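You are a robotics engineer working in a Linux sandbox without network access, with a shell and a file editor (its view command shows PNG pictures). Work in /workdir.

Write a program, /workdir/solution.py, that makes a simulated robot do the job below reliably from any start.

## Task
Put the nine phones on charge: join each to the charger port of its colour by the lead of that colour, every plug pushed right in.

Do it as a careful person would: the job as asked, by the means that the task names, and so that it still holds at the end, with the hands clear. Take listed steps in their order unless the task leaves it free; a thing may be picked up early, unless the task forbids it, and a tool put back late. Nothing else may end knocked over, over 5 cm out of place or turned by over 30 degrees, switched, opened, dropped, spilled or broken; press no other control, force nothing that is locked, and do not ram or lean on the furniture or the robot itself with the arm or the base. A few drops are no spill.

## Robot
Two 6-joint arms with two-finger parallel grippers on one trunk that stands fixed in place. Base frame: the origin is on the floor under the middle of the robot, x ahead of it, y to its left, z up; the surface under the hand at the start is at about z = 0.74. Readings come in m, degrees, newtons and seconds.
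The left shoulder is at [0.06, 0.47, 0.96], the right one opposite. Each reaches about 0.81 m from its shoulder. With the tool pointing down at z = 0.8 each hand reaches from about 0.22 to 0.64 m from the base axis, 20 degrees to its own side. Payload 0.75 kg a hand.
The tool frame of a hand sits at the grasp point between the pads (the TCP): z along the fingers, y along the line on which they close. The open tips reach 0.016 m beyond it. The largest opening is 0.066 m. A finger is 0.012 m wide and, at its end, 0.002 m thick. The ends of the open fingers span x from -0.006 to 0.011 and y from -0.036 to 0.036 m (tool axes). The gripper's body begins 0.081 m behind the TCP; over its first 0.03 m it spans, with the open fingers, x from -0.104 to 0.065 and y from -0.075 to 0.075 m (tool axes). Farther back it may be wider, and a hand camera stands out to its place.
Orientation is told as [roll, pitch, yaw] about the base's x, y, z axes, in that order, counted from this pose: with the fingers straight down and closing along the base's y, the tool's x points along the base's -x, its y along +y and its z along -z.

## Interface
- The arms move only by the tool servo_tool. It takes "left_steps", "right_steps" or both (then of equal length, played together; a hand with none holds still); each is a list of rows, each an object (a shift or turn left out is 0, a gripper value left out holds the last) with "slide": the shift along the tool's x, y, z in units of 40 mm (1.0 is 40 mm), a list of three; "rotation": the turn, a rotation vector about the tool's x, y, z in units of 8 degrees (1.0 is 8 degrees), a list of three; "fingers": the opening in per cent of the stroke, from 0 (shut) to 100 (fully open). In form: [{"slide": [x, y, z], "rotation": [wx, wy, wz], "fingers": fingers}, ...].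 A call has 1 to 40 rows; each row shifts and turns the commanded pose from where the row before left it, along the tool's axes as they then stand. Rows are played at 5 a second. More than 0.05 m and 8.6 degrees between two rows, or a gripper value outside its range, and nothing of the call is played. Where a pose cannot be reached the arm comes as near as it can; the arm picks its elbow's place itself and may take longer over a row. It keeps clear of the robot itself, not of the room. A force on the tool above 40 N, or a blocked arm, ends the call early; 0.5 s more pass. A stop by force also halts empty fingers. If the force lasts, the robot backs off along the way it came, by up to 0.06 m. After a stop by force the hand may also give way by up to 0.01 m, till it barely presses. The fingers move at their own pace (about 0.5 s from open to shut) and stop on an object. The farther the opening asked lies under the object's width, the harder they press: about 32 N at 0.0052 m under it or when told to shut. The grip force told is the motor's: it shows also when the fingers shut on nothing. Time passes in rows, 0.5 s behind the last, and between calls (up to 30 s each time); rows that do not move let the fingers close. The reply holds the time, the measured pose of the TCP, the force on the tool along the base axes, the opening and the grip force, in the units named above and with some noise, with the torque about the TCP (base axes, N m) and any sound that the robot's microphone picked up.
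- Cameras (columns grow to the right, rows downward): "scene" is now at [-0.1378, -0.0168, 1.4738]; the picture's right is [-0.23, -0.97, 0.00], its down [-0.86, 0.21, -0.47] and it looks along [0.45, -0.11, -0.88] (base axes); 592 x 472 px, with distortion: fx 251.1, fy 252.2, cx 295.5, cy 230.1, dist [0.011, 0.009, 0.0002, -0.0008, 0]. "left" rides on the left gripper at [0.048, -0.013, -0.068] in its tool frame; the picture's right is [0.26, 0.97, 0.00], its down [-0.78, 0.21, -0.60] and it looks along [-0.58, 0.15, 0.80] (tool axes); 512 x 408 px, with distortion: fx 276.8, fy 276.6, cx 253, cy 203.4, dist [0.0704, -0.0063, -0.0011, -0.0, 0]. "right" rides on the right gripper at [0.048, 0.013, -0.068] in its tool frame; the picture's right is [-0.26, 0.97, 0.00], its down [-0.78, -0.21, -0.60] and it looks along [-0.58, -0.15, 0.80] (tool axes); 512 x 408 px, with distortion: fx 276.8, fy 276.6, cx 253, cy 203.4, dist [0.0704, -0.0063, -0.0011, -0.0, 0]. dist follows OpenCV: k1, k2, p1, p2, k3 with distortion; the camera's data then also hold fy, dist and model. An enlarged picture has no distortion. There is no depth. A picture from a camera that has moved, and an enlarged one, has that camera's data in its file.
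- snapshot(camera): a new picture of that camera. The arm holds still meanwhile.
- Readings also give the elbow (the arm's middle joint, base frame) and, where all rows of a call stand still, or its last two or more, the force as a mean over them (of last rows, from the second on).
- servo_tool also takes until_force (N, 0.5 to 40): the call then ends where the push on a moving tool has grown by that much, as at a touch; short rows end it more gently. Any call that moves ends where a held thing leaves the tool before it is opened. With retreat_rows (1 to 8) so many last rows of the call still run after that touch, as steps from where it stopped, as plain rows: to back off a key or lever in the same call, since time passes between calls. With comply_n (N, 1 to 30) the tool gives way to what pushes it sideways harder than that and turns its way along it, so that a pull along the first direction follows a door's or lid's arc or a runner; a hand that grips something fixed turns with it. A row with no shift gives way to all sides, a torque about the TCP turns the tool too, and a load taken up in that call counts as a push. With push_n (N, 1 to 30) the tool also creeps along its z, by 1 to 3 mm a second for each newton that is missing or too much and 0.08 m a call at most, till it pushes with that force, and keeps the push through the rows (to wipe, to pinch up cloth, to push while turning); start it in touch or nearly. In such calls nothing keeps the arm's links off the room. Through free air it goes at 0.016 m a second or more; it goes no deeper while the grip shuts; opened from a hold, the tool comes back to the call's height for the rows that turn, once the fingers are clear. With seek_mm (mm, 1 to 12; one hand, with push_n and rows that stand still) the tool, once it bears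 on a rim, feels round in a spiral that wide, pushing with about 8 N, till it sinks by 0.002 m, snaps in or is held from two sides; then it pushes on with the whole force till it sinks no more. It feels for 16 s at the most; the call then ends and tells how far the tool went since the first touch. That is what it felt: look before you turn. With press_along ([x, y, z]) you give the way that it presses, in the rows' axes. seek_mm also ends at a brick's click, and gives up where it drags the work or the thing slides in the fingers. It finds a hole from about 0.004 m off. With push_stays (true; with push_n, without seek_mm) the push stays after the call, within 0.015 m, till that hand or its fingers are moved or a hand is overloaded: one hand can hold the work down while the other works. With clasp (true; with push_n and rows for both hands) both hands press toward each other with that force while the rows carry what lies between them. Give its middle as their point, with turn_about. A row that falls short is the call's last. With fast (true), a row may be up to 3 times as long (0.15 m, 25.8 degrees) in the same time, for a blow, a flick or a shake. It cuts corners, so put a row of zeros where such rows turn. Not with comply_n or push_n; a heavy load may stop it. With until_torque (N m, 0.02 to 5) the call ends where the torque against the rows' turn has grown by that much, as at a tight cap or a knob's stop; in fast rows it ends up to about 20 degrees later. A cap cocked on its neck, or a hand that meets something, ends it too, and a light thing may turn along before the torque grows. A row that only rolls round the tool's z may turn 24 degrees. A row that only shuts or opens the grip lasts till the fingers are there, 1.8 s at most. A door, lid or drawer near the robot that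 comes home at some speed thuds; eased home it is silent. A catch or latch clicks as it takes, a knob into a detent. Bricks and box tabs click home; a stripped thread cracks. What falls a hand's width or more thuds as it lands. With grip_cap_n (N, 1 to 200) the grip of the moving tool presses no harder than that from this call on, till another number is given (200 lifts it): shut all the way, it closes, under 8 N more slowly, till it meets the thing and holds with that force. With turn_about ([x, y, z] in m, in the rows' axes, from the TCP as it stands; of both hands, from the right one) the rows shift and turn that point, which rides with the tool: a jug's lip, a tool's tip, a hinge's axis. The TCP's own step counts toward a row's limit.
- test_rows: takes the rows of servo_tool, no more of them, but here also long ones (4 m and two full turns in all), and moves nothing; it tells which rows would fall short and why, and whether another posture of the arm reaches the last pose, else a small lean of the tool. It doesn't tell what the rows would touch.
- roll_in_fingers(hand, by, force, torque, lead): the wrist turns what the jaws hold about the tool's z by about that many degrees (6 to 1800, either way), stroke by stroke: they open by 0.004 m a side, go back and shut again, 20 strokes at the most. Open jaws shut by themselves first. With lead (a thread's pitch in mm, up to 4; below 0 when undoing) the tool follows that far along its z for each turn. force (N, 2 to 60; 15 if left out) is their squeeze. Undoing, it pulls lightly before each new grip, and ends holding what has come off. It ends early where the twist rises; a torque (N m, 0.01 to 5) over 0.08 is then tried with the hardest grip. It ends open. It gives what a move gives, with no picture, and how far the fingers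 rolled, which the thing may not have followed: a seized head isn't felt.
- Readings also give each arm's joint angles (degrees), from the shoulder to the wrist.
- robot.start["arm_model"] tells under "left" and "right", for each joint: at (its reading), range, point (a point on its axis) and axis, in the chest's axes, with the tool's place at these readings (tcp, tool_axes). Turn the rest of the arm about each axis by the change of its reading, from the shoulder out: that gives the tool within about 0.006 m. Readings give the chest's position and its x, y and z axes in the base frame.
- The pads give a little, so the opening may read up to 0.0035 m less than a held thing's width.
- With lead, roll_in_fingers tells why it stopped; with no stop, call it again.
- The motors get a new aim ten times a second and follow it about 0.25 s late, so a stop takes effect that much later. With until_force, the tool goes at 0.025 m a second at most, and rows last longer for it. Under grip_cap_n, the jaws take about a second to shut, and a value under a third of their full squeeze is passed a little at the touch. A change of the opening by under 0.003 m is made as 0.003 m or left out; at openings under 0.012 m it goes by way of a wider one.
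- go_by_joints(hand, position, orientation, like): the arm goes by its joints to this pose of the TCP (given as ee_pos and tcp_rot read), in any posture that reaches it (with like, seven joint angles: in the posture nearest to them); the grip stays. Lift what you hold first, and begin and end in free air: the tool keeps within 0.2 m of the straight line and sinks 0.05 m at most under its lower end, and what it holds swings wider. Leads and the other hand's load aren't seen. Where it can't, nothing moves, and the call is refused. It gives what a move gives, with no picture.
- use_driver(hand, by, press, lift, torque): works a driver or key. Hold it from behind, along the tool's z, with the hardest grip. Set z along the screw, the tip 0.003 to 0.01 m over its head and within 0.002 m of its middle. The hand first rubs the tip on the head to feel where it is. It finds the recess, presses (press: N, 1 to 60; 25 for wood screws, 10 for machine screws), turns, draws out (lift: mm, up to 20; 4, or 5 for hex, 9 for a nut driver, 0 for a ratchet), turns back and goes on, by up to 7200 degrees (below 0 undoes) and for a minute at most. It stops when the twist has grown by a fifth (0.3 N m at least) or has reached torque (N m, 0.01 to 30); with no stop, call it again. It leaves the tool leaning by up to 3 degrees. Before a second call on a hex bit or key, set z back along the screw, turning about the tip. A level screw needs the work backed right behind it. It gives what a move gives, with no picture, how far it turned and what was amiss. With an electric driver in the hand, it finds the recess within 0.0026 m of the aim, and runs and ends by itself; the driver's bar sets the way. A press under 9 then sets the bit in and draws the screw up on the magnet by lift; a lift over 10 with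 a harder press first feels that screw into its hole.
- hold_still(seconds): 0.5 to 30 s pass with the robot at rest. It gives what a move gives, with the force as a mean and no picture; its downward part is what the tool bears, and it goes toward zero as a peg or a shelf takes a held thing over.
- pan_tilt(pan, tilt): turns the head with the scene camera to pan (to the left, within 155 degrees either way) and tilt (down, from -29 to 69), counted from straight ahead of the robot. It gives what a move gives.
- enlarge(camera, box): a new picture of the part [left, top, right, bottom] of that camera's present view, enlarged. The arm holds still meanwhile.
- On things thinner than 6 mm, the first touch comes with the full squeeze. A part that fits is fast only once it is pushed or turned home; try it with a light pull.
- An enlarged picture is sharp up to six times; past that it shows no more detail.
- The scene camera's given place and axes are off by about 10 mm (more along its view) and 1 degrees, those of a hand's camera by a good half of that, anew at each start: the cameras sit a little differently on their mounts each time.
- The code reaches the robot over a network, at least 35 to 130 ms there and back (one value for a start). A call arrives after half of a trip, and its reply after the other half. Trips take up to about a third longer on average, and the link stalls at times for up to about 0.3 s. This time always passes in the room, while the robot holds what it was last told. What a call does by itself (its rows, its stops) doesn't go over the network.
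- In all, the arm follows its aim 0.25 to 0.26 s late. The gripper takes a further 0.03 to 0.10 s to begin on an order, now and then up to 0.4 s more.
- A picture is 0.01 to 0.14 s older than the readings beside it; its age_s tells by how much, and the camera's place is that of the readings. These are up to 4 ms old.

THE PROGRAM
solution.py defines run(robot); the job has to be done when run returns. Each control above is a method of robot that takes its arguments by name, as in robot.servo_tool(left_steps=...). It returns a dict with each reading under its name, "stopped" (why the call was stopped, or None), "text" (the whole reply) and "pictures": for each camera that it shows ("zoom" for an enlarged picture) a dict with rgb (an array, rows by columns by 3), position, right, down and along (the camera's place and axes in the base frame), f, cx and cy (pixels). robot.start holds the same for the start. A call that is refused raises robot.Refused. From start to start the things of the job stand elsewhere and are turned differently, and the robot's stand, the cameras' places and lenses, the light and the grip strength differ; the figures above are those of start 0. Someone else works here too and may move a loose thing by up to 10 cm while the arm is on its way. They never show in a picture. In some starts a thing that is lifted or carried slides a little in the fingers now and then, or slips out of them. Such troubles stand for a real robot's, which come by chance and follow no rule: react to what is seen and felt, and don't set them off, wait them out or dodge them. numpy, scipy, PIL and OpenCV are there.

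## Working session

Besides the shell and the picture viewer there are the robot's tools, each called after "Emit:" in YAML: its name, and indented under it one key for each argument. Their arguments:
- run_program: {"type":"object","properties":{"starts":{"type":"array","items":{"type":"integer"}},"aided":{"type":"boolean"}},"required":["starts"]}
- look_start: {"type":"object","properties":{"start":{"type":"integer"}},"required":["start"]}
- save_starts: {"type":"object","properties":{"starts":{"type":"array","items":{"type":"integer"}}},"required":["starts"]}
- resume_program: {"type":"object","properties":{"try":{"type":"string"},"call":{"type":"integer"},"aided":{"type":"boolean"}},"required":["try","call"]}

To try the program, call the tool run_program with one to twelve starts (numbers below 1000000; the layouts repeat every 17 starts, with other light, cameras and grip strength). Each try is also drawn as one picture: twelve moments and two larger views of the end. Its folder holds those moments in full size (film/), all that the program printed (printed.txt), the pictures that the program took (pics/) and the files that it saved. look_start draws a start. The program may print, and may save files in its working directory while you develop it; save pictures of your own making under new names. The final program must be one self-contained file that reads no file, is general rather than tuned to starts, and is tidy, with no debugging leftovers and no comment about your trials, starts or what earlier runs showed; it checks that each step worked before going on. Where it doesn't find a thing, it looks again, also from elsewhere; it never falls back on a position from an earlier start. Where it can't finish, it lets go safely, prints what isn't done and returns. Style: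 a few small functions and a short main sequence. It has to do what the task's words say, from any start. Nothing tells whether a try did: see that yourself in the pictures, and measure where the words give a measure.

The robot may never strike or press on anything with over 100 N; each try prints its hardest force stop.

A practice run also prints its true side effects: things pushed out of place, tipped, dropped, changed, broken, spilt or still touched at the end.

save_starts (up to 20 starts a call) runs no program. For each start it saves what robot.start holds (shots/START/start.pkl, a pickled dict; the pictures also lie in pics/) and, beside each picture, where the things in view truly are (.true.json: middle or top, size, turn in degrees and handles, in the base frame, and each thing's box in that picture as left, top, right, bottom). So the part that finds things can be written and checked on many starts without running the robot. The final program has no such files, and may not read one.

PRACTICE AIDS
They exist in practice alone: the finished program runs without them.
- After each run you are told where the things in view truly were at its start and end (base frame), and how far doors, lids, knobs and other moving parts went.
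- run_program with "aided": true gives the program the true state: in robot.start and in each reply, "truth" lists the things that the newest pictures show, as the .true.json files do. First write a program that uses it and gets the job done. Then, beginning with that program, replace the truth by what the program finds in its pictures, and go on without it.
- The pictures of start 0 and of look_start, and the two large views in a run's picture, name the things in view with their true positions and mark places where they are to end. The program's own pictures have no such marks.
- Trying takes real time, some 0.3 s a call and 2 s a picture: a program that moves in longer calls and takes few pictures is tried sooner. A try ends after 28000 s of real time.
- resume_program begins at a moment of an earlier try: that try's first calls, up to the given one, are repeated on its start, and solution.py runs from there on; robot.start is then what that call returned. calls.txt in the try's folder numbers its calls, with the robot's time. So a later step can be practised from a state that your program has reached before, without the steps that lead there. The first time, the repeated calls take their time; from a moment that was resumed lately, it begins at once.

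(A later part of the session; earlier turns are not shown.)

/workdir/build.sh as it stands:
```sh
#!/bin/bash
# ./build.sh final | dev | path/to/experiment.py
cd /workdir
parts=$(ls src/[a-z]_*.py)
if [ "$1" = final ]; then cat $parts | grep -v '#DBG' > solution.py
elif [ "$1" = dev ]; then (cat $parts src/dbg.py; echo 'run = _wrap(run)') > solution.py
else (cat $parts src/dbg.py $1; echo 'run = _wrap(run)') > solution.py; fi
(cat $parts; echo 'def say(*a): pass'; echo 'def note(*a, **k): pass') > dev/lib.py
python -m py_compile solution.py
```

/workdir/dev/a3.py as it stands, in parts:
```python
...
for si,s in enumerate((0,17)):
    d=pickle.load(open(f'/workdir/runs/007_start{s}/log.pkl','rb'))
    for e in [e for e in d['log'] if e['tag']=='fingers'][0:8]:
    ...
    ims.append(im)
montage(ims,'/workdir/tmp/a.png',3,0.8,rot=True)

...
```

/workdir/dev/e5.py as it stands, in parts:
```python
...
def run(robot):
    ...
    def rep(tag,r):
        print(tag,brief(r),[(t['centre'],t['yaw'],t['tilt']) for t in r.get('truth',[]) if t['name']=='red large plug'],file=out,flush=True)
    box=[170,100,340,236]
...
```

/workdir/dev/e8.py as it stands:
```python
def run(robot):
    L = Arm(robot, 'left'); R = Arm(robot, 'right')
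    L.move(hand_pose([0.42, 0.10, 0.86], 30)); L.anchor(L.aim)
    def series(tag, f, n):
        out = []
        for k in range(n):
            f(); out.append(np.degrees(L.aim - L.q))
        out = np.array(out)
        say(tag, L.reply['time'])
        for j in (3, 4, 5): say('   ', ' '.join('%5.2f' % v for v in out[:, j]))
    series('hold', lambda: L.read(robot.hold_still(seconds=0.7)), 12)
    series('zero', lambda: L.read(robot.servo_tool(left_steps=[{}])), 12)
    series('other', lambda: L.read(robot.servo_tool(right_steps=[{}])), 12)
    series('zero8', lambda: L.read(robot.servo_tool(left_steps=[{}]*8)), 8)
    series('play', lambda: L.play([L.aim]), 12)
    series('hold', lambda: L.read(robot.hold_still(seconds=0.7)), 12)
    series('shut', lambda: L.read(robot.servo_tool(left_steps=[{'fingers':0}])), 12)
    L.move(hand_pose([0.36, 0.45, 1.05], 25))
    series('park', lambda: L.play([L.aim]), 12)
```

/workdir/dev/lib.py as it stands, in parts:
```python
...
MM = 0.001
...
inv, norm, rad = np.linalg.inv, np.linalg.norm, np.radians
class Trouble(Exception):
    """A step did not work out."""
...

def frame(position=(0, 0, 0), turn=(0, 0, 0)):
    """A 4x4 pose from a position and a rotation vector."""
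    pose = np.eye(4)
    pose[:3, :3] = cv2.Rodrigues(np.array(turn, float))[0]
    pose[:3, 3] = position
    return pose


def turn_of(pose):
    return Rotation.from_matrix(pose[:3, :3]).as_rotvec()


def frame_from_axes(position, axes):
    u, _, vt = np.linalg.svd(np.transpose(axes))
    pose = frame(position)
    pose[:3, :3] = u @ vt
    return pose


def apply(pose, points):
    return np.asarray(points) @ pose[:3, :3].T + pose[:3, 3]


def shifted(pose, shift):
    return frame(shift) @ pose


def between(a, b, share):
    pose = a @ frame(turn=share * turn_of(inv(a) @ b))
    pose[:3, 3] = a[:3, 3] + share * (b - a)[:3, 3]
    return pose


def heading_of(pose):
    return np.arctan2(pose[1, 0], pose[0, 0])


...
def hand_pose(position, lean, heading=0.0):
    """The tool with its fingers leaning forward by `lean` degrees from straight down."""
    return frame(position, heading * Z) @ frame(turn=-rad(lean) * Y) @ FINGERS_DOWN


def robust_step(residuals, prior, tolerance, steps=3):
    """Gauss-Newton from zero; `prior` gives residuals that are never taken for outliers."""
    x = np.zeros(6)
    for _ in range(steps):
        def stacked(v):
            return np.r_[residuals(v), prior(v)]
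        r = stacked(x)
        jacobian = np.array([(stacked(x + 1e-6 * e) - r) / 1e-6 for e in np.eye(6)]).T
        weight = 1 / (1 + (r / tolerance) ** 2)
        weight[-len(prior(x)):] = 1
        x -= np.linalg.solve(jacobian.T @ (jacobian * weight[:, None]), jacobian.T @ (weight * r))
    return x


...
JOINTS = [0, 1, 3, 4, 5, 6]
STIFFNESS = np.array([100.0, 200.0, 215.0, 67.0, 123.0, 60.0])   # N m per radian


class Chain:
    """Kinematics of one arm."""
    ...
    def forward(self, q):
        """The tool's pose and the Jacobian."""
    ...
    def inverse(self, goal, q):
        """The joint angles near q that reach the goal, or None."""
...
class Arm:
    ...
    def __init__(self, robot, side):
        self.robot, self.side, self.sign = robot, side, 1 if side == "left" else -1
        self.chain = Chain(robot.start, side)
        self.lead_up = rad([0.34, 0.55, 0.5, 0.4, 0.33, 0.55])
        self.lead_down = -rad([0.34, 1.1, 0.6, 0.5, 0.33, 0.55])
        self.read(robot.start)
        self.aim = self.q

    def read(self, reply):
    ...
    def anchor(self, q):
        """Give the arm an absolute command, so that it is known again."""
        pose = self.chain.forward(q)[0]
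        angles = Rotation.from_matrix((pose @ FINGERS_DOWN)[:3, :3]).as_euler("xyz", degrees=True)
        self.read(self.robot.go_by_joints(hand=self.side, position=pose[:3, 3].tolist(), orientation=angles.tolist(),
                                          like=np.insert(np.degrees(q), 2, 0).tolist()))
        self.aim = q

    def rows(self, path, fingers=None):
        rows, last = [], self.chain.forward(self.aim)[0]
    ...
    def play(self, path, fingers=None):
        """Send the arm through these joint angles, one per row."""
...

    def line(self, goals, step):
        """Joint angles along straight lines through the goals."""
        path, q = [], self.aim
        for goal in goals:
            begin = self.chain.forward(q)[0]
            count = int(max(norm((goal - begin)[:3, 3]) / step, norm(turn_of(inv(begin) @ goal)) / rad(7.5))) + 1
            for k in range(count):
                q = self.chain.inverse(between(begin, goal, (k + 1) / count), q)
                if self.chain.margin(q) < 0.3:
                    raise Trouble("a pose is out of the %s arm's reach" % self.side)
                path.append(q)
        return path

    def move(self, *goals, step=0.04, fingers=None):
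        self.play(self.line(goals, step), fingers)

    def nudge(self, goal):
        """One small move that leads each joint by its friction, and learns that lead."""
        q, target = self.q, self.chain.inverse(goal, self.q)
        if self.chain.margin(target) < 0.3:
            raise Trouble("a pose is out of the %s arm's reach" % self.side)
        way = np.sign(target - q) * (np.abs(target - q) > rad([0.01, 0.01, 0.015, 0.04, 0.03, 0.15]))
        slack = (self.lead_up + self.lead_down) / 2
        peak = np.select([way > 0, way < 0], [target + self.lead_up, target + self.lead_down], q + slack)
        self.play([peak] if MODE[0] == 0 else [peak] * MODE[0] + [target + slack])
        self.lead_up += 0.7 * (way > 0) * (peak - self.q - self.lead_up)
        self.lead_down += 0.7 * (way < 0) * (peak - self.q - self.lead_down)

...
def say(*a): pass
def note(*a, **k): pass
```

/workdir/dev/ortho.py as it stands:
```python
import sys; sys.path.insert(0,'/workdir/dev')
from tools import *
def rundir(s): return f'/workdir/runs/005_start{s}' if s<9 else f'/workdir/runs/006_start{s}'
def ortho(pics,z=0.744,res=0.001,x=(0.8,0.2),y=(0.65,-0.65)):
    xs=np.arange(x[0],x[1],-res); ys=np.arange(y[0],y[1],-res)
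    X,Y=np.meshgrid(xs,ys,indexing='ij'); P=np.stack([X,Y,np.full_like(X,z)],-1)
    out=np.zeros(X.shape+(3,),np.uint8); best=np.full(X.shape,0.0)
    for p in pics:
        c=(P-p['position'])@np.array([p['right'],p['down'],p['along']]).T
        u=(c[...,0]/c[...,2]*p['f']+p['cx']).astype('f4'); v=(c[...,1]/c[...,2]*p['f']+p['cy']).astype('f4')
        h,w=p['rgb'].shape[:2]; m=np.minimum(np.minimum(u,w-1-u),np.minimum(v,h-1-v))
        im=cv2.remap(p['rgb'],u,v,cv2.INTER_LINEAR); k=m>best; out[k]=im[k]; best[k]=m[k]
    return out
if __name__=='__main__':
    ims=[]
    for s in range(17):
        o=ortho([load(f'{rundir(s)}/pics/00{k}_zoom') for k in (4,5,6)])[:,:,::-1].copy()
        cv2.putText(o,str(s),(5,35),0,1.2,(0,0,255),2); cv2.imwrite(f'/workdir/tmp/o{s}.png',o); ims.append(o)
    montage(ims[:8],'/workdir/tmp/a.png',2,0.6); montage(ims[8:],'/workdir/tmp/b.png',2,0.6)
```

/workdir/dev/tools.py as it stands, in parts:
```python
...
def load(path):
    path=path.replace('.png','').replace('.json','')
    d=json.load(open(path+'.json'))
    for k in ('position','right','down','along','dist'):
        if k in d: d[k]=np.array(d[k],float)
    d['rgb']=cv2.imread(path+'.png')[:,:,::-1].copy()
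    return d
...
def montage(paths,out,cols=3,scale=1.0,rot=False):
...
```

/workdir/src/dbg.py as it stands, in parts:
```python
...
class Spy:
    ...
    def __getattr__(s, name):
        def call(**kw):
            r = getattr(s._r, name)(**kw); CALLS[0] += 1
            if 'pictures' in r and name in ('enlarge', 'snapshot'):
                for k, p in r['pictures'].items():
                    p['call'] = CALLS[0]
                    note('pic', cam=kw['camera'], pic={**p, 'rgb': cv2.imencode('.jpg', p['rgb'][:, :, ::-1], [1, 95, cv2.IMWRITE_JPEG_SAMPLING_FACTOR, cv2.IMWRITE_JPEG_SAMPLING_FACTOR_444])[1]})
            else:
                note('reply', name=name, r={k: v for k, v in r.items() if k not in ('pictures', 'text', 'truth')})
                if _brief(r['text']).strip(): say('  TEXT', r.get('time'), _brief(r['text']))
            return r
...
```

```bash
cd /workdir; python - <<'E'
s=open('src/a_geom.py').read()
i=s.index('def robust_step')
s=s[:i]+'''def difference(a, b):
    """Shift and turn from pose a to pose b, along the axes of a."""
    step = inv(a) @ b
    return np.r_[step[:3, 3], cv2.Rodrigues(np.ascontiguousarray(step[:3, :3]))[0][:, 0]]


def level(pose):
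    return frame(pose[:3, 3], heading_of(pose) * Z)

'''
open('src/a_geom.py','w').write(s)
s=open('src/b_arm.py').read()
i=s.index('    def nudge')
s=s[:i]+'''    def lead(self, way):
        """How far the command has to lie from joints that are to move this way."""
        return self.friction[:, 0] + way * self.friction[:, 1]

    def learn(self, command, way, travel):
        """A Kalman step on each joint's sag and friction."""
        self.doubt[:, 0, 0] += (0.01 * travel + rad(0.02)) ** 2
        seen = np.c_[np.ones(6), way]
        reach = np.einsum("jab,jb->ja", self.doubt, seen)
        gain = reach / ((seen * reach).sum(1) + SCATTER ** 2)[:, None] * np.abs(way)[:, None]
        self.friction += gain * (command - self.q - self.lead(way))[:, None]
        self.doubt -= gain[:, :, None] * reach[:, None, :]

    def move(self, *goals, step=0.04, fingers=None):
        """Go along straight lines through free air."""
        begin, path = self.q, self.line(goals, step)
        last = path[-1] - (path[-2] if len(path) > 1 else begin)
        way = np.sign(last) * (np.abs(last) > rad(0.3)) * STICKY
        self.play([q + self.lead(0) for q in path[:-1]] + [path[-1] + self.lead(way)], fingers)
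        self.learn(self.aim, way, np.full(6, np.abs(self.q - begin).max()))
        self.goal = path[-1]

    def nudge(self, goal, force=(0, 0, 0), rows=1, free=True):
        """A short, exact move; with a force, the command lies as far beyond as that force bends the joints."""
        begin, target = self.q, self.reach(goal, self.q)
        way = np.sign(target - begin) * (np.abs(target - begin) > rad(0.015)) * STICKY
        command = target + self.lead(way) + self.chain.forward(target)[1][:3].T @ force / STIFFNESS
        rows = max(rows, int(np.abs(command - self.aim).max() / rad(2)) + 1)
        self.play(list(np.linspace(self.aim, command, rows + 1)[1:]))
        if free:
            self.learn(command, way + (1 - STICKY) * 1e-9, 0)
        self.goal = target

    def settle(self, goal, tolerance, tries=4):
        for _ in range(tries):
            if norm((goal - self.pose)[:3, 3]) > tolerance:
                self.nudge(goal)

    def fingers(self, opening):
        """Set the opening, in metres."""
        self.play([self.aim] * 3, fingers=opening / 0.066 * 100)
        self.read(self.robot.hold_still(seconds=0.5))
'''
s=s.replace('''        self.lead_up = rad([0.34, 0.55, 0.5, 0.4, 0.33, 0.55])
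        self.lead_down = -rad([0.34, 1.1, 0.6, 0.5, 0.33, 0.55])
''','''        self.friction = rad([[0, 0.27], [-1.0, 0.72], [-0.45, 0.42], [0, 0], [0, 0], [0, 0]])
        self.doubt = np.array([np.diag(rad([0.3, 0.12]) ** 2)] * 6)
''').replace("        self.aim = self.q\n","        self.aim = self.goal = self.q\n")
s=s.replace('''    def move(self, *goals, step=0.04, fingers=None):
        self.play(self.line(goals, step), fingers)

''','')
s=s.replace('''    def line(self, goals, step):
        """Joint angles along straight lines through the goals."""
        path, q = [], self.aim''','''    def reach(self, goal, near):
        q = self.chain.inverse(goal, near)
        if self.chain.margin(q) < 0.3:
            raise Trouble("a pose is out of the %s arm's reach" % self.side)
        return q

    def line(self, goals, step):
        """Joint angles along straight lines through the goals."""
        path, q = [], self.goal''').replace('''                q = self.chain.inverse(between(begin, goal, (k + 1) / count), q)
                if self.chain.margin(q) < 0.3:
                    raise Trouble("a pose is out of the %s arm's reach" % self.side)
''','''                q = self.reach(between(begin, goal, (k + 1) / count), q)
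''').replace("rad(7.5)","rad(6.5)")
s=s.replace('''        self.aim = q

    def rows''','''        self.aim = self.goal = q

    def rows''')
s=s.replace('''# N m per radian
''','''# N m per radian
STICKY = np.array([1, 1, 1, 0, 0, 0])                            # joints whose friction is worth leading
SCATTER = rad([0.06, 0.12, 0.17, 0.3, 0.3, 0.3])                 # how well a joint repeats
''')
s=s.replace('''        gain = reach / ((seen * reach).sum(1) + SCATTER ** 2)[:, None] * np.abs(way)[:, None]
''','''        gain = reach / ((seen * reach).sum(1) + SCATTER ** 2)[:, None]
        gain[(way == 0) & (STICKY == 1)] = 0
''').replace("way + (1 - STICKY) * 1e-9","way")
open('src/b_arm.py','w').write(s)
E
cat > src/c_model.py <<'E'

# ---------------------------------------------------------------- the things

TABLE = 0.74
NAMES = ["red", "blue", "yellow", "green", "pink", "orange", "teal", "white", "purple"]
WHITE = NAMES.index("white")
# Colours in units of the grey mat: the nine leads, then the wood.
TINTS = np.array([[1.5, 0.42, 0.36], [0.49, 0.79, 1.4], [2.0, 1.68, 0.4], [0.6, 1.17, 0.61], [2.0, 1.25, 1.42],
                  [2.14, 1.15, 0.42], [0.45, 1.1, 1.08], [2.2, 2.2, 2.2], [0.85, 0.52, 1.15], [1.35, 1.08, 0.81]])
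PITCH = 0.043
PORT_HEIGHT = 0.02
SHELVES = np.array([[0.041, 0, 0.034], [0.0815, 0, 0.0715]])   # from a charger port to the phone above it
# Outline of a fingertip in the tool frame, with y counted outward from the opening.
FINGER = np.array([[-17, 3.1, -14], [-6, 0, 16], [3.8, 0, 16.3], [3.8, 1.55, 16.3], [6.5, 9, 1]]) * MM


def rounded(x, width, height, radius):
    angles = np.linspace(0, np.pi / 2, 4)
    return [[x, sy * (width / 2 - radius * (1 - np.cos(a))), sz * (height / 2 - radius * (1 - np.sin(a)))]
            for sy in (1, -1) for sz in (1, -1) for a in angles]


class Kind:
    """A kind of plug and its port. A plug's frame lies at the foot of its nose, x along the nose."""

    def __init__(self, name, body, nose, port):
        self.name = name
        self.length, self.width, self.height = np.array(body) * MM
        self.nose, nose_width, nose_height = np.array(nose) * MM
        self.port = np.array(port) * MM   # half width and half height inside the rim
        section = self.width, self.height, 0.22 * self.height
        self.body = np.array(rounded(0, *section) + rounded(-self.length, *section))
        self.sleeve = np.array(rounded(-self.length, 5.9 * MM, 5.9 * MM, 2.95 * MM)
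                               + rounded(-self.length - 8 * MM, 4.5 * MM, 4.5 * MM, 2.25 * MM))
        self.metal = np.array(rounded(0, nose_width, nose_height, 0) + rounded(self.nose, nose_width, nose_height, 0))
        self.middle = -self.length / 2 * X


LARGE = Kind("large", (22, 16, 8), (9, 12, 4.5), (6.6, 2.82))
SMALL = Kind("small", (19, 12, 6.5), (7, 8.3, 2.5), (4.73, 1.8))


def port_place(colour, kind):
    """A port's frame in the station's, whose origin is the charger's middle port; x leads into the port."""
    return frame((4 - colour) * PITCH * Y + (SHELVES[colour % 2] if kind is SMALL else 0))

E
cat > src/d_vision.py <<'E'

# ---------------------------------------------------------------- pictures

class Picture:
    def __init__(self, shot, pose, grey):
        self.rgb = shot["rgb"].astype(np.float32) / np.float32(grey)
        self.pose, self.eye, self.into_camera = pose, pose[:3, 3], inv(pose)
        self.focal, self.centre = shot["f"], np.array([shot["cx"], shot["cy"]])
        self.size = np.array(self.rgb.shape[1::-1])
        self.call = shot.get('call') #DBG

    def project(self, points):
        local = apply(self.into_camera, points)
        return local[..., :2] / np.maximum(local[..., 2:], 1e-3) * self.focal + self.centre

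    def border(self, pixels):
        """How far inside the picture the pixels lie."""
        return np.minimum(pixels, self.size - 1 - pixels).min(-1)

    def pixels_per_mm(self, point):
        return self.focal * MM / norm(point - self.eye)


def camera_pose(shot):
    return frame_from_axes(shot["position"], [shot["right"], shot["down"], shot["along"]])


class Camera:
    def __init__(self, robot, name, shot):
        self.robot, self.name = robot, name
        self.raw = Picture(shot, np.eye(4), 1)
        self.grey, self.fix = np.full(3, 100.0), np.eye(4)

    def enlarge(self, pose, points):
        """An enlarged picture that takes in these points, the camera being at about this pose."""
        pixels = self.raw.project(apply(inv(pose), points))
        size = self.raw.size
        low, high = np.clip(pixels.min(0), 0, size), np.clip(pixels.max(0), 0, size)
        half = size / 2 * np.clip(((high - low) / size).max(), 1 / 6, 1)
        middle = np.clip((low + high) / 2, half, size - half)
        box = np.r_[middle - half, middle + half].round().astype(int).tolist()
        shot = self.robot.enlarge(camera=self.name, box=box)["pictures"]["zoom"]
        return Picture(shot, camera_pose(shot) @ self.fix, self.grey)

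    def balance(self, picture, points):
        """Take the colour of the mat at these points for grey."""
        pixels = picture.project(points)
        u, v = pixels[picture.border(pixels) > 0].astype(int).T
        self.grey = self.grey * np.median(picture.rgb[v, u], axis=0)


def grid(xs, ys, z):
    return np.stack(np.broadcast_arrays(xs[:, None], ys[None, :], z), -1)


def box_around(point, half):
    return point + np.array([[x, y, z] for x in (-1, 1) for y in (-1, 1) for z in (-1, 1)]) * half


def resample(image, pixels):
    pixels = pixels.astype(np.float32)
    return cv2.remap(image, pixels[..., 0], pixels[..., 1], cv2.INTER_LINEAR)


class TopView:
    """Pictures laid on a level plane at one pixel a millimetre, each pixel named by its colour."""

    def __init__(self, pictures, low, high, z):
        self.points = grid(np.arange(low[0], high[0], MM), np.arange(low[1], high[1], MM), z)
        self.eye = pictures[0].eye
        self.rgb = np.zeros(self.points.shape, np.float32)
        depth = np.zeros(self.points.shape[:2])
        for picture in pictures:
            pixels = picture.project(self.points)
            smooth = cv2.GaussianBlur(picture.rgb, (0, 0), 0.4 * max(1, picture.pixels_per_mm(self.points.mean((0, 1)))))
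            better = picture.border(pixels) > depth
            self.rgb[better], depth[better] = resample(smooth, pixels)[better], picture.border(pixels)[better]
        self.seen = depth > 0
        light = norm(self.rgb, axis=2) / np.sqrt(3) + 1e-6
        likeness = self.rgb @ (TINTS / norm(TINTS, axis=1)[:, None]).T / (light[..., None] * np.sqrt(3))
        self.labels = np.where((likeness.max(2) > np.cos(rad(10))) & (light > 0.2), likeness.argmax(2), -1)
        around = cv2.medianBlur(np.clip(light * 80, 0, 255).astype(np.uint8), 51) / 80
        self.labels[(self.labels == WHITE) & (light < np.maximum(1.45 * around, 0.85))] = -1

    def index(self, points):
        return (np.asarray(points) - self.points[0, 0])[..., :2] / MM


# ---------------------------------------------------------------- fitting outlines

def hull_samples(picture, pose, corners, spacing):
    """Points along the outline of a convex body, with their outward normals in the picture."""
    pixels = picture.project(apply(pose, corners))
    ring = cv2.convexHull(pixels.astype(np.float32), returnPoints=False)[:, 0]
    return line_samples(picture, pose, corners[np.r_[ring, ring[0]]], pixels.mean(0), spacing)


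def line_samples(picture, pose, corners, inside, spacing):
    pixels = picture.project(apply(pose, corners))
    edges = np.diff(pixels, axis=0)
    lengths = norm(edges, axis=1) + 1e-9
    normals = edges[:, ::-1] * [1, -1] / lengths[:, None]
    normals *= np.sign(((pixels[:-1] - inside) * normals).sum(1))[:, None]
    ends = np.cumsum(lengths)
    stations = np.arange(spacing / 2, ends[-1], spacing)
    edge = np.searchsorted(ends, stations)
    back = ((ends[edge] - stations) / lengths[edge])[:, None]
    return corners[edge] * back + corners[edge + 1] * (1 - back), normals[edge]


def uncovered(picture, points, covers, clearance):
    """Which points are in the picture and not behind one of the convex covers."""
    pixels = picture.project(points)
    free = picture.border(pixels) > 3
    for cover in covers:
        hull = cv2.convexHull(picture.project(cover).astype(np.float32))
        free &= np.array([cv2.pointPolygonTest(hull, (u, v), True) < -clearance for u, v in pixels.tolist()], bool)
    return free


def find_edges(image, pixels, normals, reach):
    """Along each normal, where the image falls most steeply, and how steeply."""
    steps = np.linspace(-reach, reach, 21)
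    lines = pixels[:, None] + steps[:, None] * normals[:, None]
    sideways = normals[:, None, ::-1] * [1.5, -1.5]
    smooth = cv2.GaussianBlur(image, (0, 0), max(0.8, reach / 10))
    values = sum(map_coordinates(smooth, (lines + k * sideways).T[::-1], order=1, mode="nearest").T for k in (-1, 0, 1))
    fall = np.maximum(-np.gradient(values / 3, axis=1), 0)
    peak = (fall * np.exp(-(steps / reach) ** 2)).argmax(1)
    top = fall[np.arange(len(fall)), peak]
    weight = np.maximum(fall - top[:, None] / 2, 1e-9) * (np.abs(np.arange(21) - peak[:, None]) <= 4)
    return weight @ steps / weight.sum(1), top


def fit_outline(picture, image, outline, pose, expected, spread, reaches):
    """Move a pose till its outline lies on the image's edges; returns it with the share of the outline that does.

    `spread` tells how far, along its own axes, the pose may lie from the expected one; `reaches` are in mm."""
    share = 0.0
    for reach in reaches:
        points, normals = outline(pose)
        if len(points) < 8:
            return pose, 0.0
        scale = picture.pixels_per_mm(apply(pose, points.mean(0)))
        reach = max(reach * scale, 3)
        pixels = picture.project(apply(pose, points))
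        offsets, strength = find_edges(image, pixels, normals, reach)
        trust = np.minimum(1, strength / (np.percentile(strength, 70) / 2 + 1e-9)) ** 2
        jacobian = np.array([((picture.project(apply(pose @ frame(e[:3], e[3:]), points)) - pixels) * normals).sum(1)
                             for e in 1e-5 * np.eye(6)]).T / 1e-5
        drift, step, noise = difference(expected, pose), np.zeros(6), max(0.7, reach / 8)
        for tolerance in (6, 3, 1.5, 1, 1):
            weight = trust / (1 + ((jacobian @ step - offsets) / (tolerance * noise)) ** 2) ** 2 / (3 * noise) ** 2
            step = np.linalg.solve(jacobian.T @ (jacobian * weight[:, None]) + np.diag(1 / spread ** 2),
                                   jacobian.T @ (weight * offsets) - drift / spread ** 2)
        pose = pose @ frame(step[:3], step[3:])
        share = np.mean((np.abs(jacobian @ step - offsets) < max(0.7, 0.07 * scale)) & (trust > 0.1))
    note('fit', pic=picture.call, px=picture.project(apply(pose, points)), found=pixels + offsets[:, None] * normals, share=share) #DBG
    return pose, share


def spread_of(millimetres, degrees):
    return np.r_[np.broadcast_to(millimetres, 3) * MM, rad(np.broadcast_to(degrees, 3))]


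# ---------------------------------------------------------------- fingers

def finger_corners(width, side):
    return (FINGER + width / 2 * Y) * [1, side, 1]


def finger_cover(tool, width, side):
    """A convex body that hides what a finger hides."""
    upper = np.array([[-25, 5, -40], [-15, 35, -40], [13, 26, -30], [22, 8, -30]]) * MM
    return apply(tool, np.r_[finger_corners(width, side), (upper + width / 2 * Y) * [1, side, 1]])


def fit_fingers(picture, tool, width):
    """The pose of the tool as this picture shows it."""
    def outline(pose):
        parts = []
        for side in (1, -1):
            corners = finger_corners(width, side)
            inside = picture.project(apply(pose, corners)).mean(0)
            parts.append(line_samples(picture, pose, corners, inside, 5))
        points, normals = map(np.vstack, zip(*parts))
        keep = uncovered(picture, apply(pose, points), [], 0)
        return points[keep], normals[keep]

    image = -np.log(picture.rgb.max(2) + 0.2)
    sight = (tool[:3, 3] - picture.eye) / norm(tool[:3, 3] - picture.eye)
    return max((fit_outline(picture, image, outline, shifted(tool, far * MM * sight), tool, spread_of(10, 0.4),
                            (7, 5, 3, 2, 1, 0.5)) for far in (-12, 0, 12)), key=lambda fit: fit[1])


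# ---------------------------------------------------------------- plugs

def plug_template(kind, heading, sight):
    """What a plug that lies this way covers in a top view."""
    mask = np.zeros((64, 64), np.uint8)
    cable = kind.sleeve * [1, 0.7, 0.7] - 5 * MM * X
    for part in (kind.body, kind.sleeve, cable):
        points = apply(frame(turn=heading * Z), part - kind.middle)
        flat = points[:, :2] - points[:, 2:] * sight[:2] / sight[2]
        hull = cv2.convexHull(np.round((flat[:, ::-1] / MM + 32) * 8).astype(np.int32))
        cv2.fillConvexPoly(mask, hull, 1, cv2.LINE_8, 3)
    return cv2.erode(mask, np.ones((2, 2), np.uint8)).astype(np.float32)


def find_plugs(view, colour, allowed=True):
    """Each blob of that colour, as {kind: (score, pose)}."""
    mask = ((view.labels == colour) & allowed).astype(np.uint8)
    cores = cv2.morphologyEx(mask, cv2.MORPH_OPEN, cv2.getStructuringElement(cv2.MORPH_ELLIPSE, (7, 7)))
    _, _, stats, centres = cv2.connectedComponentsWithStats(cores)
    padded, blobs = np.pad(mask, 40).astype(np.float32), []
    for area, (column, row) in zip(stats[1:, 4], centres[1:].round().astype(int)):
        if not 60 < area < 1100:
            continue
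        patch, sight, blob = padded[row:row + 80, column:column + 80], view.points[row, column] - view.eye, {}
        for kind in (LARGE, SMALL):
            blob[kind] = 0, None
            for heading in rad(np.arange(-180, 180, 6)):
                template = plug_template(kind, heading, sight)
                hits = cv2.matchTemplate(patch, template, cv2.TM_CCORR)
                near = cv2.matchTemplate(patch, cv2.dilate(template, np.ones((7, 7), np.uint8)), cv2.TM_CCORR)
                _, score, _, (dc, dr) = cv2.minMaxLoc(hits / (template.sum() + near - hits))
                if score > blob[kind][0]:
                    middle = view.points[row, column] + np.array([dr - 8, dc - 8, 0]) * MM
                    blob[kind] = score, frame(middle, heading * Z) @ frame(-kind.middle)
        blobs.append(blob)
    return blobs


def fit_plug(picture, colour, kind, pose, expected, spread, covers, reaches=(3, 2, 1.2, 0.7, 0.4, 0.3)):
    def outline(pose):
        scale = picture.pixels_per_mm(pose[:3, 3])
        parts = []
        for part, other in ((kind.body, kind.sleeve), (kind.sleeve, kind.body)):
            points, normals = hull_samples(picture, pose, part, 0.6 * scale)
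            keep = uncovered(picture, apply(pose, points), covers + [apply(pose, other)], 0.4 * scale)
            keep &= points[:, 0] > -kind.length - 7.5 * MM
            parts.append((points[keep], normals[keep]))
        return tuple(map(np.vstack, zip(*parts)))

    tint = TINTS[colour] - (0 if colour == WHITE else TINTS[colour].mean())
    image = np.sqrt(np.maximum(picture.rgb @ np.float32(tint / (tint @ tint)), 0) + 0.05)
    return fit_outline(picture, image, outline, pose, expected, spread, reaches)


# ---------------------------------------------------------------- ports

def find_station(view):
    """The row of nine coloured plates in a top view at the ports' height, and how much of it shows."""
    plates = [cv2.blur((view.labels == colour).astype(np.float32), (30, 18)) for colour in range(9)]
    best = 0, None
    for heading in rad(np.arange(-12, 13, 2)):
        steps = np.outer(4 - np.arange(9), [-np.sin(heading), np.cos(heading)]) * PITCH / MM
        score = sum(np.roll(plate, -step.round().astype(int), (0, 1)) for plate, step in zip(plates, steps)) / 9
        if score.max() > best[0]:
            best = score.max(), frame(view.points[np.unravel_index(score.argmax(), score.shape)], heading * Z)
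    return best


def find_rim(picture, port, kind, reach):
    """The point of the port's plane, within reach, that a light rim encloses; None if there is none."""
    cell = 0.2 * MM
    margin = int(9 * MM / cell)
    steps = np.arange(-margin - int(reach / cell), margin + int(reach / cell) + 1) * cell
    points = apply(port, steps[None, :, None] * Y + steps[:, None, None] * Z)
    patch = resample(picture.rgb.min(2), picture.project(points))
    across, up = ((kind.port + 0.35 * MM) / cell).round().astype(int)
    bars, posts = cv2.blur(patch, (2 * across - 3, 3)), cv2.blur(patch, (3, 2 * up - 3))
    rim = np.min([np.roll(bars, up, 0), np.roll(bars, -up, 0), np.roll(posts, across, 1), np.roll(posts, -across, 1)], 0)
    score = (rim - cv2.blur(patch, (2 * across - 7, 2 * up - 7)))[margin:-margin, margin:-margin]
    row, column = np.unravel_index(score.argmax(), score.shape)
    return points[row + margin, column + margin] if score.max() > 0.15 else None


def fit_ports(picture, pose, ports, expected, spread, covers, reaches=(0.7, 0.5, 0.4)):
    """Fit the inner edges of the rims of ports, each given as (place in the pose's frame, kind)."""
    def outline(pose):
        parts = []
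        for place, kind in ports:
            corners = apply(place, np.array(rounded(0, *2 * kind.port, 0)))
            scale = picture.pixels_per_mm(apply(pose, place[:3, 3]))
            points, normals = hull_samples(picture, pose, corners, max(3, 0.5 * scale))
            keep = uncovered(picture, apply(pose, points), covers, 0.7 * scale)
            parts.append((points[keep], normals[keep]))
        return tuple(map(np.vstack, zip(*parts)))

    return fit_outline(picture, -picture.rgb.min(2), outline, pose, expected, spread, reaches)


def fit_station(picture, station, reach, covers):
    """The station's pose from the rims that the picture shows, or None."""
    ports, seen = [], []
    for colour in range(9):
        for kind in (LARGE, SMALL):
            place = port_place(colour, kind)
            middle = (station @ place)[:3, 3]
            if uncovered(picture, middle[None], covers, 5)[0] and picture.pixels_per_mm(middle) > 1.3:
                point = find_rim(picture, station @ place, kind, reach)
                if point is not None:
                    ports.append((place, kind))
                    seen.append(picture.project(point))
    if len(ports) < 3:
        return None
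    middles, pose, spread = np.array([place[:3, 3] for place, _ in ports]), station, spread_of(20, 3)
    scale = picture.pixels_per_mm(apply(station, middles.mean(0)))
    for tolerance in (20, 8, 4, 2, 1, 1):
        pixels = picture.project(apply(pose, middles))
        jacobian = np.array([(picture.project(apply(pose @ frame(e[:3], e[3:]), middles)) - pixels).ravel()
                             for e in 1e-5 * np.eye(6)]).T / 1e-5 / scale
        miss = (seen - pixels) / scale
        weight = np.repeat(4 / (1 + (norm(miss, axis=1) / tolerance) ** 2) ** 2, 2)
        step = np.linalg.solve(jacobian.T @ (jacobian * weight[:, None]) + np.diag(1 / spread ** 2),
                               jacobian.T @ (weight * miss.ravel()) - difference(station, pose) / spread ** 2)
        pose = pose @ frame(step[:3], step[3:])
    ports = [port for port, off in zip(ports, norm(miss, axis=1)) if off < 1.5]
    if len(ports) < 3:
        return None
    pose, share = fit_ports(picture, pose, ports, station, spread, covers)
    say('   station', len(seen), len(ports), round(share, 2), pose[:3, 3] * 1000, np.degrees(turn_of(pose))) #DBG
    return pose if share > 0.3 else None

E
./build.sh dev/e8.py; cat > dev/a4.py <<'E'
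from lib import *
from tools import load, montage
from ortho import rundir
import json, time
np.set_printoptions(precision=2,suppress=True,linewidth=200)
ims=[]; acc=[[] for _ in range(9)]
for s in range(17):
    t0=time.time()
    shots=[load(f'{rundir(s)}/pics/00{k}_zoom') for k in (4,5,6)]
    c=Camera(None,'scene',shots[1]); c.balance(Picture(shots[1],camera_pose(shots[1]),c.grey),grid(np.arange(.3,.42,.004),np.arange(-.2,.2,.004),TABLE).reshape(-1,3))
    pics=[Picture(p,camera_pose(p),c.grey) for p in shots]
    sc,S=find_station(TopView(pics,(.36,-.4),(.62,.4),.76))
    v=TopView(pics,(.2,-.65),(.8,.65),.744)
    loc=apply(inv(S),v.points); allowed=~((loc[...,0]>-.03)&(np.abs(loc[...,1])<.235))
    truth={t['name']:t for t in json.load(open(f'/workdir/shots/{s}/pics/000_scene.true.json'))['things']}
    line=''
    for k in range(9):
        B=find_plugs(v,k,allowed)
        B=[b for b in B if max(b[LARGE][0],b[SMALL][0])>.45]
        line+=' | '+' '.join('%d/%d'%(b[LARGE][0]*100,b[SMALL][0]*100) for b in B)
        if not B: continue
        b=max(B,key=lambda b:b[LARGE][0]); P=b[LARGE][1]; i=v.index(apply(P,LARGE.middle)).astype(int); acc[k].append(v.rgb[i[0]-3:i[0]+4,i[1]-3:i[1]+4].mean((0,1)))
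        t=truth.get(NAMES[k]+' large plug')
        if t and (abs(np.degrees(heading_of(P))-t['yaw']-90)>8 or norm(apply(P,LARGE.middle)-t['centre'])>.03): line+=' BAD %d %d'%(np.degrees(heading_of(P))-t['yaw']-90,1000*norm(apply(P,LARGE.middle)-t['centre']))
    print(s,'%.2f'%sc,round(np.degrees(heading_of(S))),line,round(time.time()-t0,1))
print(np.array([np.median(a,0) for a in acc]))
E
cd dev; python a4.py
```

```text
0 0.86 0  | 85/67 67/84 | 54/66 90/71 70/88 | 36/45 70/85 86/69 | 88/70 67/86 | 41/50 41/51 84/67 73/80 | 66/84 87/69 | 86/67 72/83 | 84/79 59/79 | 91/69 67/87 4.3
1 0.93 0  | 62/83 83/76 | 87/72 65/84 | 89/71 69/84 | 87/73 64/84 BAD 1 30 | 84/66 75/79 | 87/67 68/84 | 72/87 88/68 | 65/83 81/74 | 86/72 65/87 3.6
2 0.90 0  | 66/86 87/71 | 88/69 64/85 | 86/69 71/82 | 87/70 62/81 | 82/64 73/80 | 86/68 69/83 | 88/70 70/82 | 80/77 59/84 | 90/71 66/88 3.6
3 0.91 0  | 84/76 62/85 | 66/83 88/68 | 68/85 87/71 | 65/86 85/68 | 82/65 75/79 | 86/69 68/87 | 90/71 71/84 | 83/77 58/84 | 88/71 65/86 3.2
4 0.89 0  | 64/85 86/72 BAD -4 33 | 65/89 91/68 BAD -2 33 | 85/68 69/85 BAD 2 39 | 90/69 66/86 BAD -2 35 | 73/81 83/67 BAD 2 30 | 54/63 47/55 48/58 54/63 48/58 84/69 | 72/88 90/71 | 79/78 57/81 | 62/85 89/68 4.1
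5 0.81 0  | 88/65 68/87 | 89/69 70/86 | 44/53 44/52 73/83 87/67 | 91/69 68/88 | 38/48 66/69 77/65 | 86/70 71/79 | 90/69 73/82 | 65/83 82/75 | 68/87 88/68 4.2
6 0.86 0  | 67/86 89/70 | 92/69 67/85 | 84/70 73/80 | 66/83 86/70 | 40/53 77/75 75/66 BAD 0 45 | 88/69 65/80 | 85/70 75/81 | 65/85 85/71 | 73/83 89/69 3.5
7 0.81 0  | 68/86 89/71 | 66/87 86/68 | 84/69 71/82 | 91/68 69/86 | 81/67 75/79 | 69/83 86/67 | 74/83 82/68 | 62/87 85/73 | 91/69 71/89 3.5
8 0.87 -2  | 64/87 83/71 | 80/70 89/71 65/85 | 42/53 41/53 70/83 87/68 | 90/73 65/86 | 39/47 81/66 77/76 | 51/61 41/54 49/58 50/60 74/82 88/68 | 89/69 69/86 | 63/87 83/72 | 88/72 68/85 4.7
9 0.87 0  | 90/68 68/88 | 90/69 65/90 | 41/50 87/68 70/84 | 90/69 68/85 | 82/67 74/80 | 87/69 72/83 | 73/84 87/70 | 84/74 61/83 | 90/71 68/86 3.7
10 0.87 0  | 88/70 65/88 | 65/85 87/66 | 85/69 71/81 | 91/68 69/87 | 42/52 82/66 75/79 | 71/87 90/70 | 88/69 70/84 | 87/75 60/84 | 65/86 85/70 3.7
11 0.91 0  | 89/67 65/86 | 88/70 65/85 | 40/50 40/50 86/71 68/86 | 89/71 67/88 | 70/81 85/67 | 65/85 86/72 | 70/86 91/71 | 79/76 61/80 | 86/74 65/87 3.8
12 0.87 0  | 88/72 66/90 | 67/88 88/67 | 86/69 70/85 | 87/69 66/86 | 82/64 74/78 | 69/84 87/68 | 90/69 72/87 | 81/74 60/83 | 92/70 68/88 3.4
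13 0.89 2  | 63/84 87/73 | 37/52 87/69 68/87 | 85/67 75/78 | 66/85 89/71 | 39/48 41/53 82/66 75/79 | 47/55 87/67 69/85 | 89/71 69/86 | 62/86 83/74 | 67/86 88/70 4.1
14 0.89 0  | 67/86 85/73 | 64/85 85/66 | 69/84 85/68 | 91/71 66/88 | 74/79 81/68 | 66/88 89/70 | 73/84 86/68 | 80/75 57/82 | 84/72 70/86 3.6
15 0.89 0  | 87/70 65/84 | 63/84 86/71 | 38/48 39/52 71/84 88/69 | 65/84 83/70 | 74/75 82/65 | 87/71 67/82 | 87/69 72/83 | 63/82 80/74 | 87/73 63/86 3.6
16 0.87 -2  | 67/84 86/70 | 88/70 64/87 | 42/52 73/82 83/67 | 86/71 63/82 | 78/78 83/68 | 71/79 87/68 | 84/68 74/80 | 80/79 56/77 | 66/86 88/69 3.6
[[1.66 0.4  0.33]
 [0.57 0.93 1.63]
 [2.04 1.71 0.3 ]
 [0.69 1.32 0.69]
 [2.11 1.38 1.58]
 [1.98 1.02 0.29]
 [0.37 1.12 1.11]
 [2.2  2.19 2.1 ]
 [1.08 0.73 1.39]]
```

```bash
cd /workdir; python - <<'E'
s=open('src/c_model.py').read()
i=s.index('TINTS = ');j=s.index('PITCH =')
s=s[:i]+'''TINTS = np.array([[1.66, 0.4, 0.33], [0.55, 0.9, 1.6], [2.04, 1.71, 0.3], [0.67, 1.3, 0.67], [2.1, 1.35, 1.55],
                  [2.0, 1.02, 0.3], [0.37, 1.12, 1.11], [2.2, 2.2, 2.15], [1.08, 0.7, 1.39], [1.35, 1.08, 0.81]])
'''+s[j:]
open('src/c_model.py','w').write(s)
E
cat > src/e_hand.py <<'E'

# ---------------------------------------------------------------- a hand with its camera

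def grip_pose(kind, lean):
    """The tool in the frame of a plug that lies flat: fingertips on the table, just behind the nose."""
    tool = hand_pose((0, 0, 0), lean)
    toe, heel = apply(tool, FINGER[1:3])
    return shifted(tool, (-4.5 * MM - toe[0], 0, -kind.height / 2 - heel[2]))


class Hand(Arm):
    def __init__(self, robot, side):
        super().__init__(robot, side)
        shot = robot.start["pictures"][side]
        self.camera = Camera(robot, side, shot)
        self.mount = inv(self.pose) @ camera_pose(shot)
        self.station = self.held = None
        self.rest = hand_pose((0.36, 0.46 * self.sign, 1.06), 15)

    def look(self, points):
        picture = self.camera.enlarge(self.pose @ self.mount @ self.camera.fix, points)
        picture.tool = picture.pose @ inv(self.mount @ self.camera.fix)
        picture.fingers = [finger_cover(picture.tool, self.width, side) for side in (-self.sign, self.sign)]
        return picture

    def calibrate(self, station):
        """Learn the camera's grey from the mat and its true seat from the fingertips."""
        mat = apply(station, grid(np.arange(-0.1, 0.2, 0.01), self.sign * np.arange(0.26, 0.42, 0.01), -PORT_HEIGHT))
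        self.camera.balance(self.look(mat.reshape(-1, 3)), mat)
        for opening in (0.04, 0.025):
            self.fingers(opening)
            picture = self.look(apply(self.pose, box_around(6 * MM * Z, [0.012, opening / 2 + 0.012, 0.012])))
            seen, share = fit_fingers(picture, picture.tool, self.width)
            say(self.side, 'fingers', round(share, 2), difference(picture.tool, seen) * [1e3, 1e3, 1e3, 57, 57, 57]) #DBG
            if share > 0.4:
                self.camera.fix = self.camera.fix @ inv(picture.pose) @ picture.tool @ inv(seen) @ picture.pose

    def find_station(self, guess):
        for back, height, lean in ((0.11, 0.89, 25), (0.09, 0.92, 15), (0.14, 0.88, 30)):
            y = self.sign * max(self.sign * guess[1, 3] + 0.06, 0.0)
            goal = hand_pose((guess[0, 3] - back, y, height), lean)
            self.move(shifted(goal, 0.06 * Z), goal, fingers=100)
            picture = self.look(box_around(guess[:3, 3], 0.25))
            share, rough = find_station(TopView([picture], guess[:2, 3] - (0.08, 0.3), guess[:2, 3] + (0.08, 0.3),
                                                TABLE + PORT_HEIGHT))
            say('   rough', round(share, 2), rough[:3, 3] * 1000, guess[:3, 3] * 1000) #DBG
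            self.station = fit_station(picture, rough, 0.016, picture.fingers) if share > 0.25 else None
            if self.station is not None:
                return
        raise Trouble("the %s hand does not see the charger" % self.side)

    def spot(self, colour, kind, guess):
        """The pose of a plug that lies near the guess."""
        middle = apply(guess, kind.middle)
        picture = self.look(box_around(middle, [0.06, 0.06, 0]))
        view = TopView([picture], middle[:2] - 0.07, middle[:2] + 0.07, TABLE + kind.height / 2)
        found = []
        for blob in find_plugs(view, colour):
            score, pose = blob[kind]
            if score > 0.5:
                picture = self.look(apply(pose, box_around(kind.middle, [0.024, 0.014, 0.006])))
                fitted, share = fit_plug(picture, colour, kind, pose, pose, spread_of(10, (4, 4, 10)), picture.fingers)
                say('   spot', round(score, 2), round(share, 2), difference(pose, fitted) * [1e3, 1e3, 1e3, 57, 57, 57], pose[:3, 3]*1000) #DBG
                found.append((share, fitted))
        if not found or max(share for share, _ in found) < 0.45:
            raise Trouble("the %s %s plug is not where it was" % (NAMES[colour], kind.name))
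        return max(found, key=lambda fit: fit[0])[1]

    def pick(self, colour, kind, guess, lean):
        grip = grip_pose(kind, lean)
        self.move(shifted(guess @ frame(-0.03 * X) @ grip, 0.13 * Z), fingers=100)
        self.move(shifted(guess @ frame(-0.03 * X) @ grip, 0.06 * Z))
        plug = self.spot(colour, kind, guess)
        self.move(shifted(plug @ grip, 0.035 * Z), shifted(plug @ grip, 0.012 * Z), step=0.02,
                  fingers=(kind.width + 0.012) / 0.066 * 100)
        picture = self.look(apply(plug, box_around(kind.middle, [0.02, 0.012, 0.005])))
        closer, share = fit_plug(picture, colour, kind, plug, plug, spread_of(3, 2), picture.fingers)
        say('   near', round(share, 2), difference(plug, closer) * [1e3, 1e3, 1e3, 57, 57, 57]) #DBG
        if share < 0.4:
            raise Trouble("the %s %s plug has moved" % (NAMES[colour], kind.name))
        self.nudge(shifted(closer @ grip, 5 * MM * Z))
        self.nudge(closer @ grip)
        self.settle(closer @ grip, 1.2 * MM, 2)
        say('   at grip', difference(closer @ grip, self.pose) * [1e3, 1e3, 1e3, 57, 57, 57]) #DBG
        self.fingers(0)
        lying = inv(self.pose) @ closer
        self.held = inv(grip) @ frame(difference(inv(grip), lying)[:3] * [1, 0, 1])
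        self.check_held(colour, kind)

    def check_held(self, colour, kind, picture=None):
        """Measure how the plug sits in the fingers."""
        if abs(self.width + 1 * MM - kind.width) > 2 * MM:
            raise Trouble("the %s %s plug is not in the fingers" % (NAMES[colour], kind.name))
        if picture is None:
            picture = self.look(apply(self.pose @ self.held, box_around(kind.middle, [0.017, 0.009, 0.006])))
        expected, spread = picture.tool @ self.held, spread_of((4, 0.5, 4), (1, 10, 1))
        plug, share = fit_plug(picture, colour, kind, expected, expected, spread, picture.fingers[:1])
        say('   held', round(share, 2), difference(expected, plug) * [1e3, 1e3, 1e3, 57, 57, 57], self.width) #DBG
        self.held = inv(picture.tool) @ plug

E
cat > src/f_scene.py <<'E'

# ---------------------------------------------------------------- the view from the head

class Scene:
    def __init__(self, robot):
        robot.pan_tilt(pan=0, tilt=50)
        shot = robot.snapshot(camera="scene")["pictures"]["scene"]
        self.camera, self.pose = Camera(robot, "scene", shot), camera_pose(shot)
        self.camera.balance(self.tiles()[1], grid(np.arange(0.3, 0.42, 0.005), np.arange(-0.2, 0.2, 0.005), TABLE))
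        self.pictures = self.tiles()
        share, self.station = find_station(TopView(self.pictures, (0.3, -0.5), (0.7, 0.5), TABLE + PORT_HEIGHT))
        if share < 0.4:
            raise Trouble("the charger is not in view")

    def tiles(self):
        return [self.camera.enlarge(self.pose, box_around([0.5, y, TABLE], [0.3, 0.22, 0])) for y in (0.43, 0, -0.43)]

    def survey(self):
        self.view = TopView(self.tiles(), (0.18, -0.68), (0.82, 0.68), TABLE + 0.004)

    def plugs(self, colour):
        local = apply(inv(self.station), self.view.points)
        blobs = find_plugs(self.view, colour, (local[..., 0] < -0.02) | (np.abs(local[..., 1]) > 0.235))
        options = [{kind: blob[kind] for kind, blob in ((LARGE, a), (SMALL, b)) if blob and blob[kind][0] > 0.6}
                   for a in blobs + [None] for b in blobs + [None] if a is None or a is not b]
        best = max(options, key=lambda option: sum(score for score, _ in option.values()))
        return {kind: pose for kind, (_, pose) in best.items()}

E
cat > dev/e9.py <<'E'
U = np.array([1e3, 1e3, 1e3, 57.3, 57.3, 57.3])
def approach(H, colour, kind):
    def goal(gap, dy=0, dz=0): return port @ frame((-kind.nose - gap, dy, dz)) @ inv(H.held)
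    def where(): return difference(port @ frame(-kind.nose * X), H.pose @ H.held) * U
    port = H.station @ port_place(colour, kind)
    H.move(goal(0.025, 0, 0.035))
    p = H.look(box_around(port[:3, 3], [0.03, 0.1, 0.03]))
    st = fit_station(p, H.station, 0.012, p.fingers)
    if st is not None: H.station = st
    port = H.station @ port_place(colour, kind)
    H.check_held(colour, kind)
    H.move(goal(0.022, H.sign * -0.003, -0.002), step=0.015)
    def watch(spread, reaches):
        nonlocal port
        p = H.look(np.r_[apply(H.pose @ H.held, box_around(kind.middle, [0.016, 0.008, 0.005])), apply(port, box_around(0, [0, 0.009, 0.006]))])
        H.check_held(colour, kind, p)
        plug = p.tool @ H.held
        new, share = fit_ports(p, port, [(np.eye(4), kind)], port, spread, p.fingers + [apply(plug, kind.body), apply(plug, kind.metal)], reaches)
        say('   port', round(share, 2), difference(port, new) * U, 'nose at', where())
        if share > 0.4: port = new
    watch(spread_of(2, 0.3), (2, 1.2, 0.7, 0.4, 0.4))
    for gap in (14, 10, 6, 3):
        H.nudge(goal(gap * MM)); say('gap', gap, where())
        watch(spread_of(0.5, 0.1), (0.7, 0.4, 0.4))
    for gap in (0, -3):
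        H.nudge(goal(gap * MM), free=False); say('gap', gap, where(), H.reply[H.side + '_contact_force'])
        H.check_held(colour, kind)
    for F in (3, 6, 10, 14, 18, 22, 26):
        H.nudge(goal(-where()[0] * MM - 1 * MM), force=port[:3, 0] * F, rows=2, free=False)
        say('F', F, where(), H.reply[H.side + '_contact_force'])
        H.check_held(colour, kind)
    H.play(list(np.linspace(H.aim, H.q + H.lead(0), 7)[1:])); say('relaxed', where(), H.reply[H.side + '_contact_force'])
    H.play([H.q + H.lead(0)]); say('relaxed', where(), H.reply[H.side + '_contact_force'])
    H.check_held(colour, kind)
    H.fingers(kind.width + 0.01); say('open', where()); H.goal = H.q
    H.move(shifted(H.pose, (-0.01, 0, 0.035)), step=0.02)
    H.look(box_around(port[:3, 3], 0.025))
def run(robot):
    L, R = Hand(robot, 'left'), Hand(robot, 'right')
    for H in (L, R):
        H.move(H.rest); H.anchor(H.goal)
    S = Scene(robot); S.survey()
    L.calibrate(S.station); L.find_station(S.station)
    colour = 0
    L.pick(colour, LARGE, S.plugs(colour)[LARGE], 30)
    port = L.station @ port_place(colour, LARGE)
    top = port @ frame((-0.034, 0, 0.22)) @ inv(L.held)
    L.move(shifted(L.pose, (0.99 - L.pose[2, 3]) * Z), top)
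    approach(L, colour, LARGE)
    L.move(shifted(L.pose, 0.1 * Z), L.rest); S.survey()
    g = S.plugs(colour); say({k.name: (v[:3, 3], np.degrees(heading_of(v))) for k, v in g.items()})
    L.pick(colour, SMALL, g[SMALL], 30)
    port = L.station @ port_place(colour, SMALL)
    L.move(shifted(L.pose, (-0.01, 0, 0.07)), step=0.02)
    approach(L, colour, SMALL)
    L.move(shifted(L.pose, 0.1 * Z), L.rest); S.survey()
E
cat > dev/show.py <<'E'
"""show.py run calls... : montage of logged pictures with the last fits drawn"""
import sys, pickle, cv2, numpy as np, glob
from tools import montage
run=glob.glob('/workdir/runs/'+sys.argv[1]+'*')[0]
log=pickle.load(open(run+'/log.pkl','rb'))['log']
pics={e['call']:e for e in log if e['tag']=='pic'}
opts=dict(a.split('=') for a in sys.argv[2:] if '=' in a)
calls=[]
for a in sys.argv[2:]:
    if '=' in a: continue
    if '-' in a: lo,hi=map(int,a.split('-')); calls+=[c for c in pics if lo<=c<=hi]
    else: calls.append(max(c for c in pics if c<=int(a)))
ims=[]
for c in calls:
    e=pics[c]; im=cv2.imdecode(e['pic']['rgb'],1); im=np.clip(im*float(opts.get('gain',1.2)),0,255).astype('u1')
    if opts.get('fits','1')=='1':
      for f in log:
        if f['tag']=='fit' and f['pic']==c:
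            for u,v in zip(f['px'],f['found']):
                cv2.circle(im,tuple((u*16).astype(int)),20,(0,255,0) if np.linalg.norm(u-v)<1.5 else (255,0,255),-1,cv2.LINE_AA,4)
    if e['cam']!='scene': im=im[::-1,::-1].copy()
    cv2.putText(im,str(c),(3,22),0,.8,(0,255,255),2); ims.append(im)
montage(ims,'/workdir/tmp/a.png',int(opts.get('cols',4)),float(opts.get('scale',.75)))
E
./build.sh dev/e9.py
```

```text
(no output)
```

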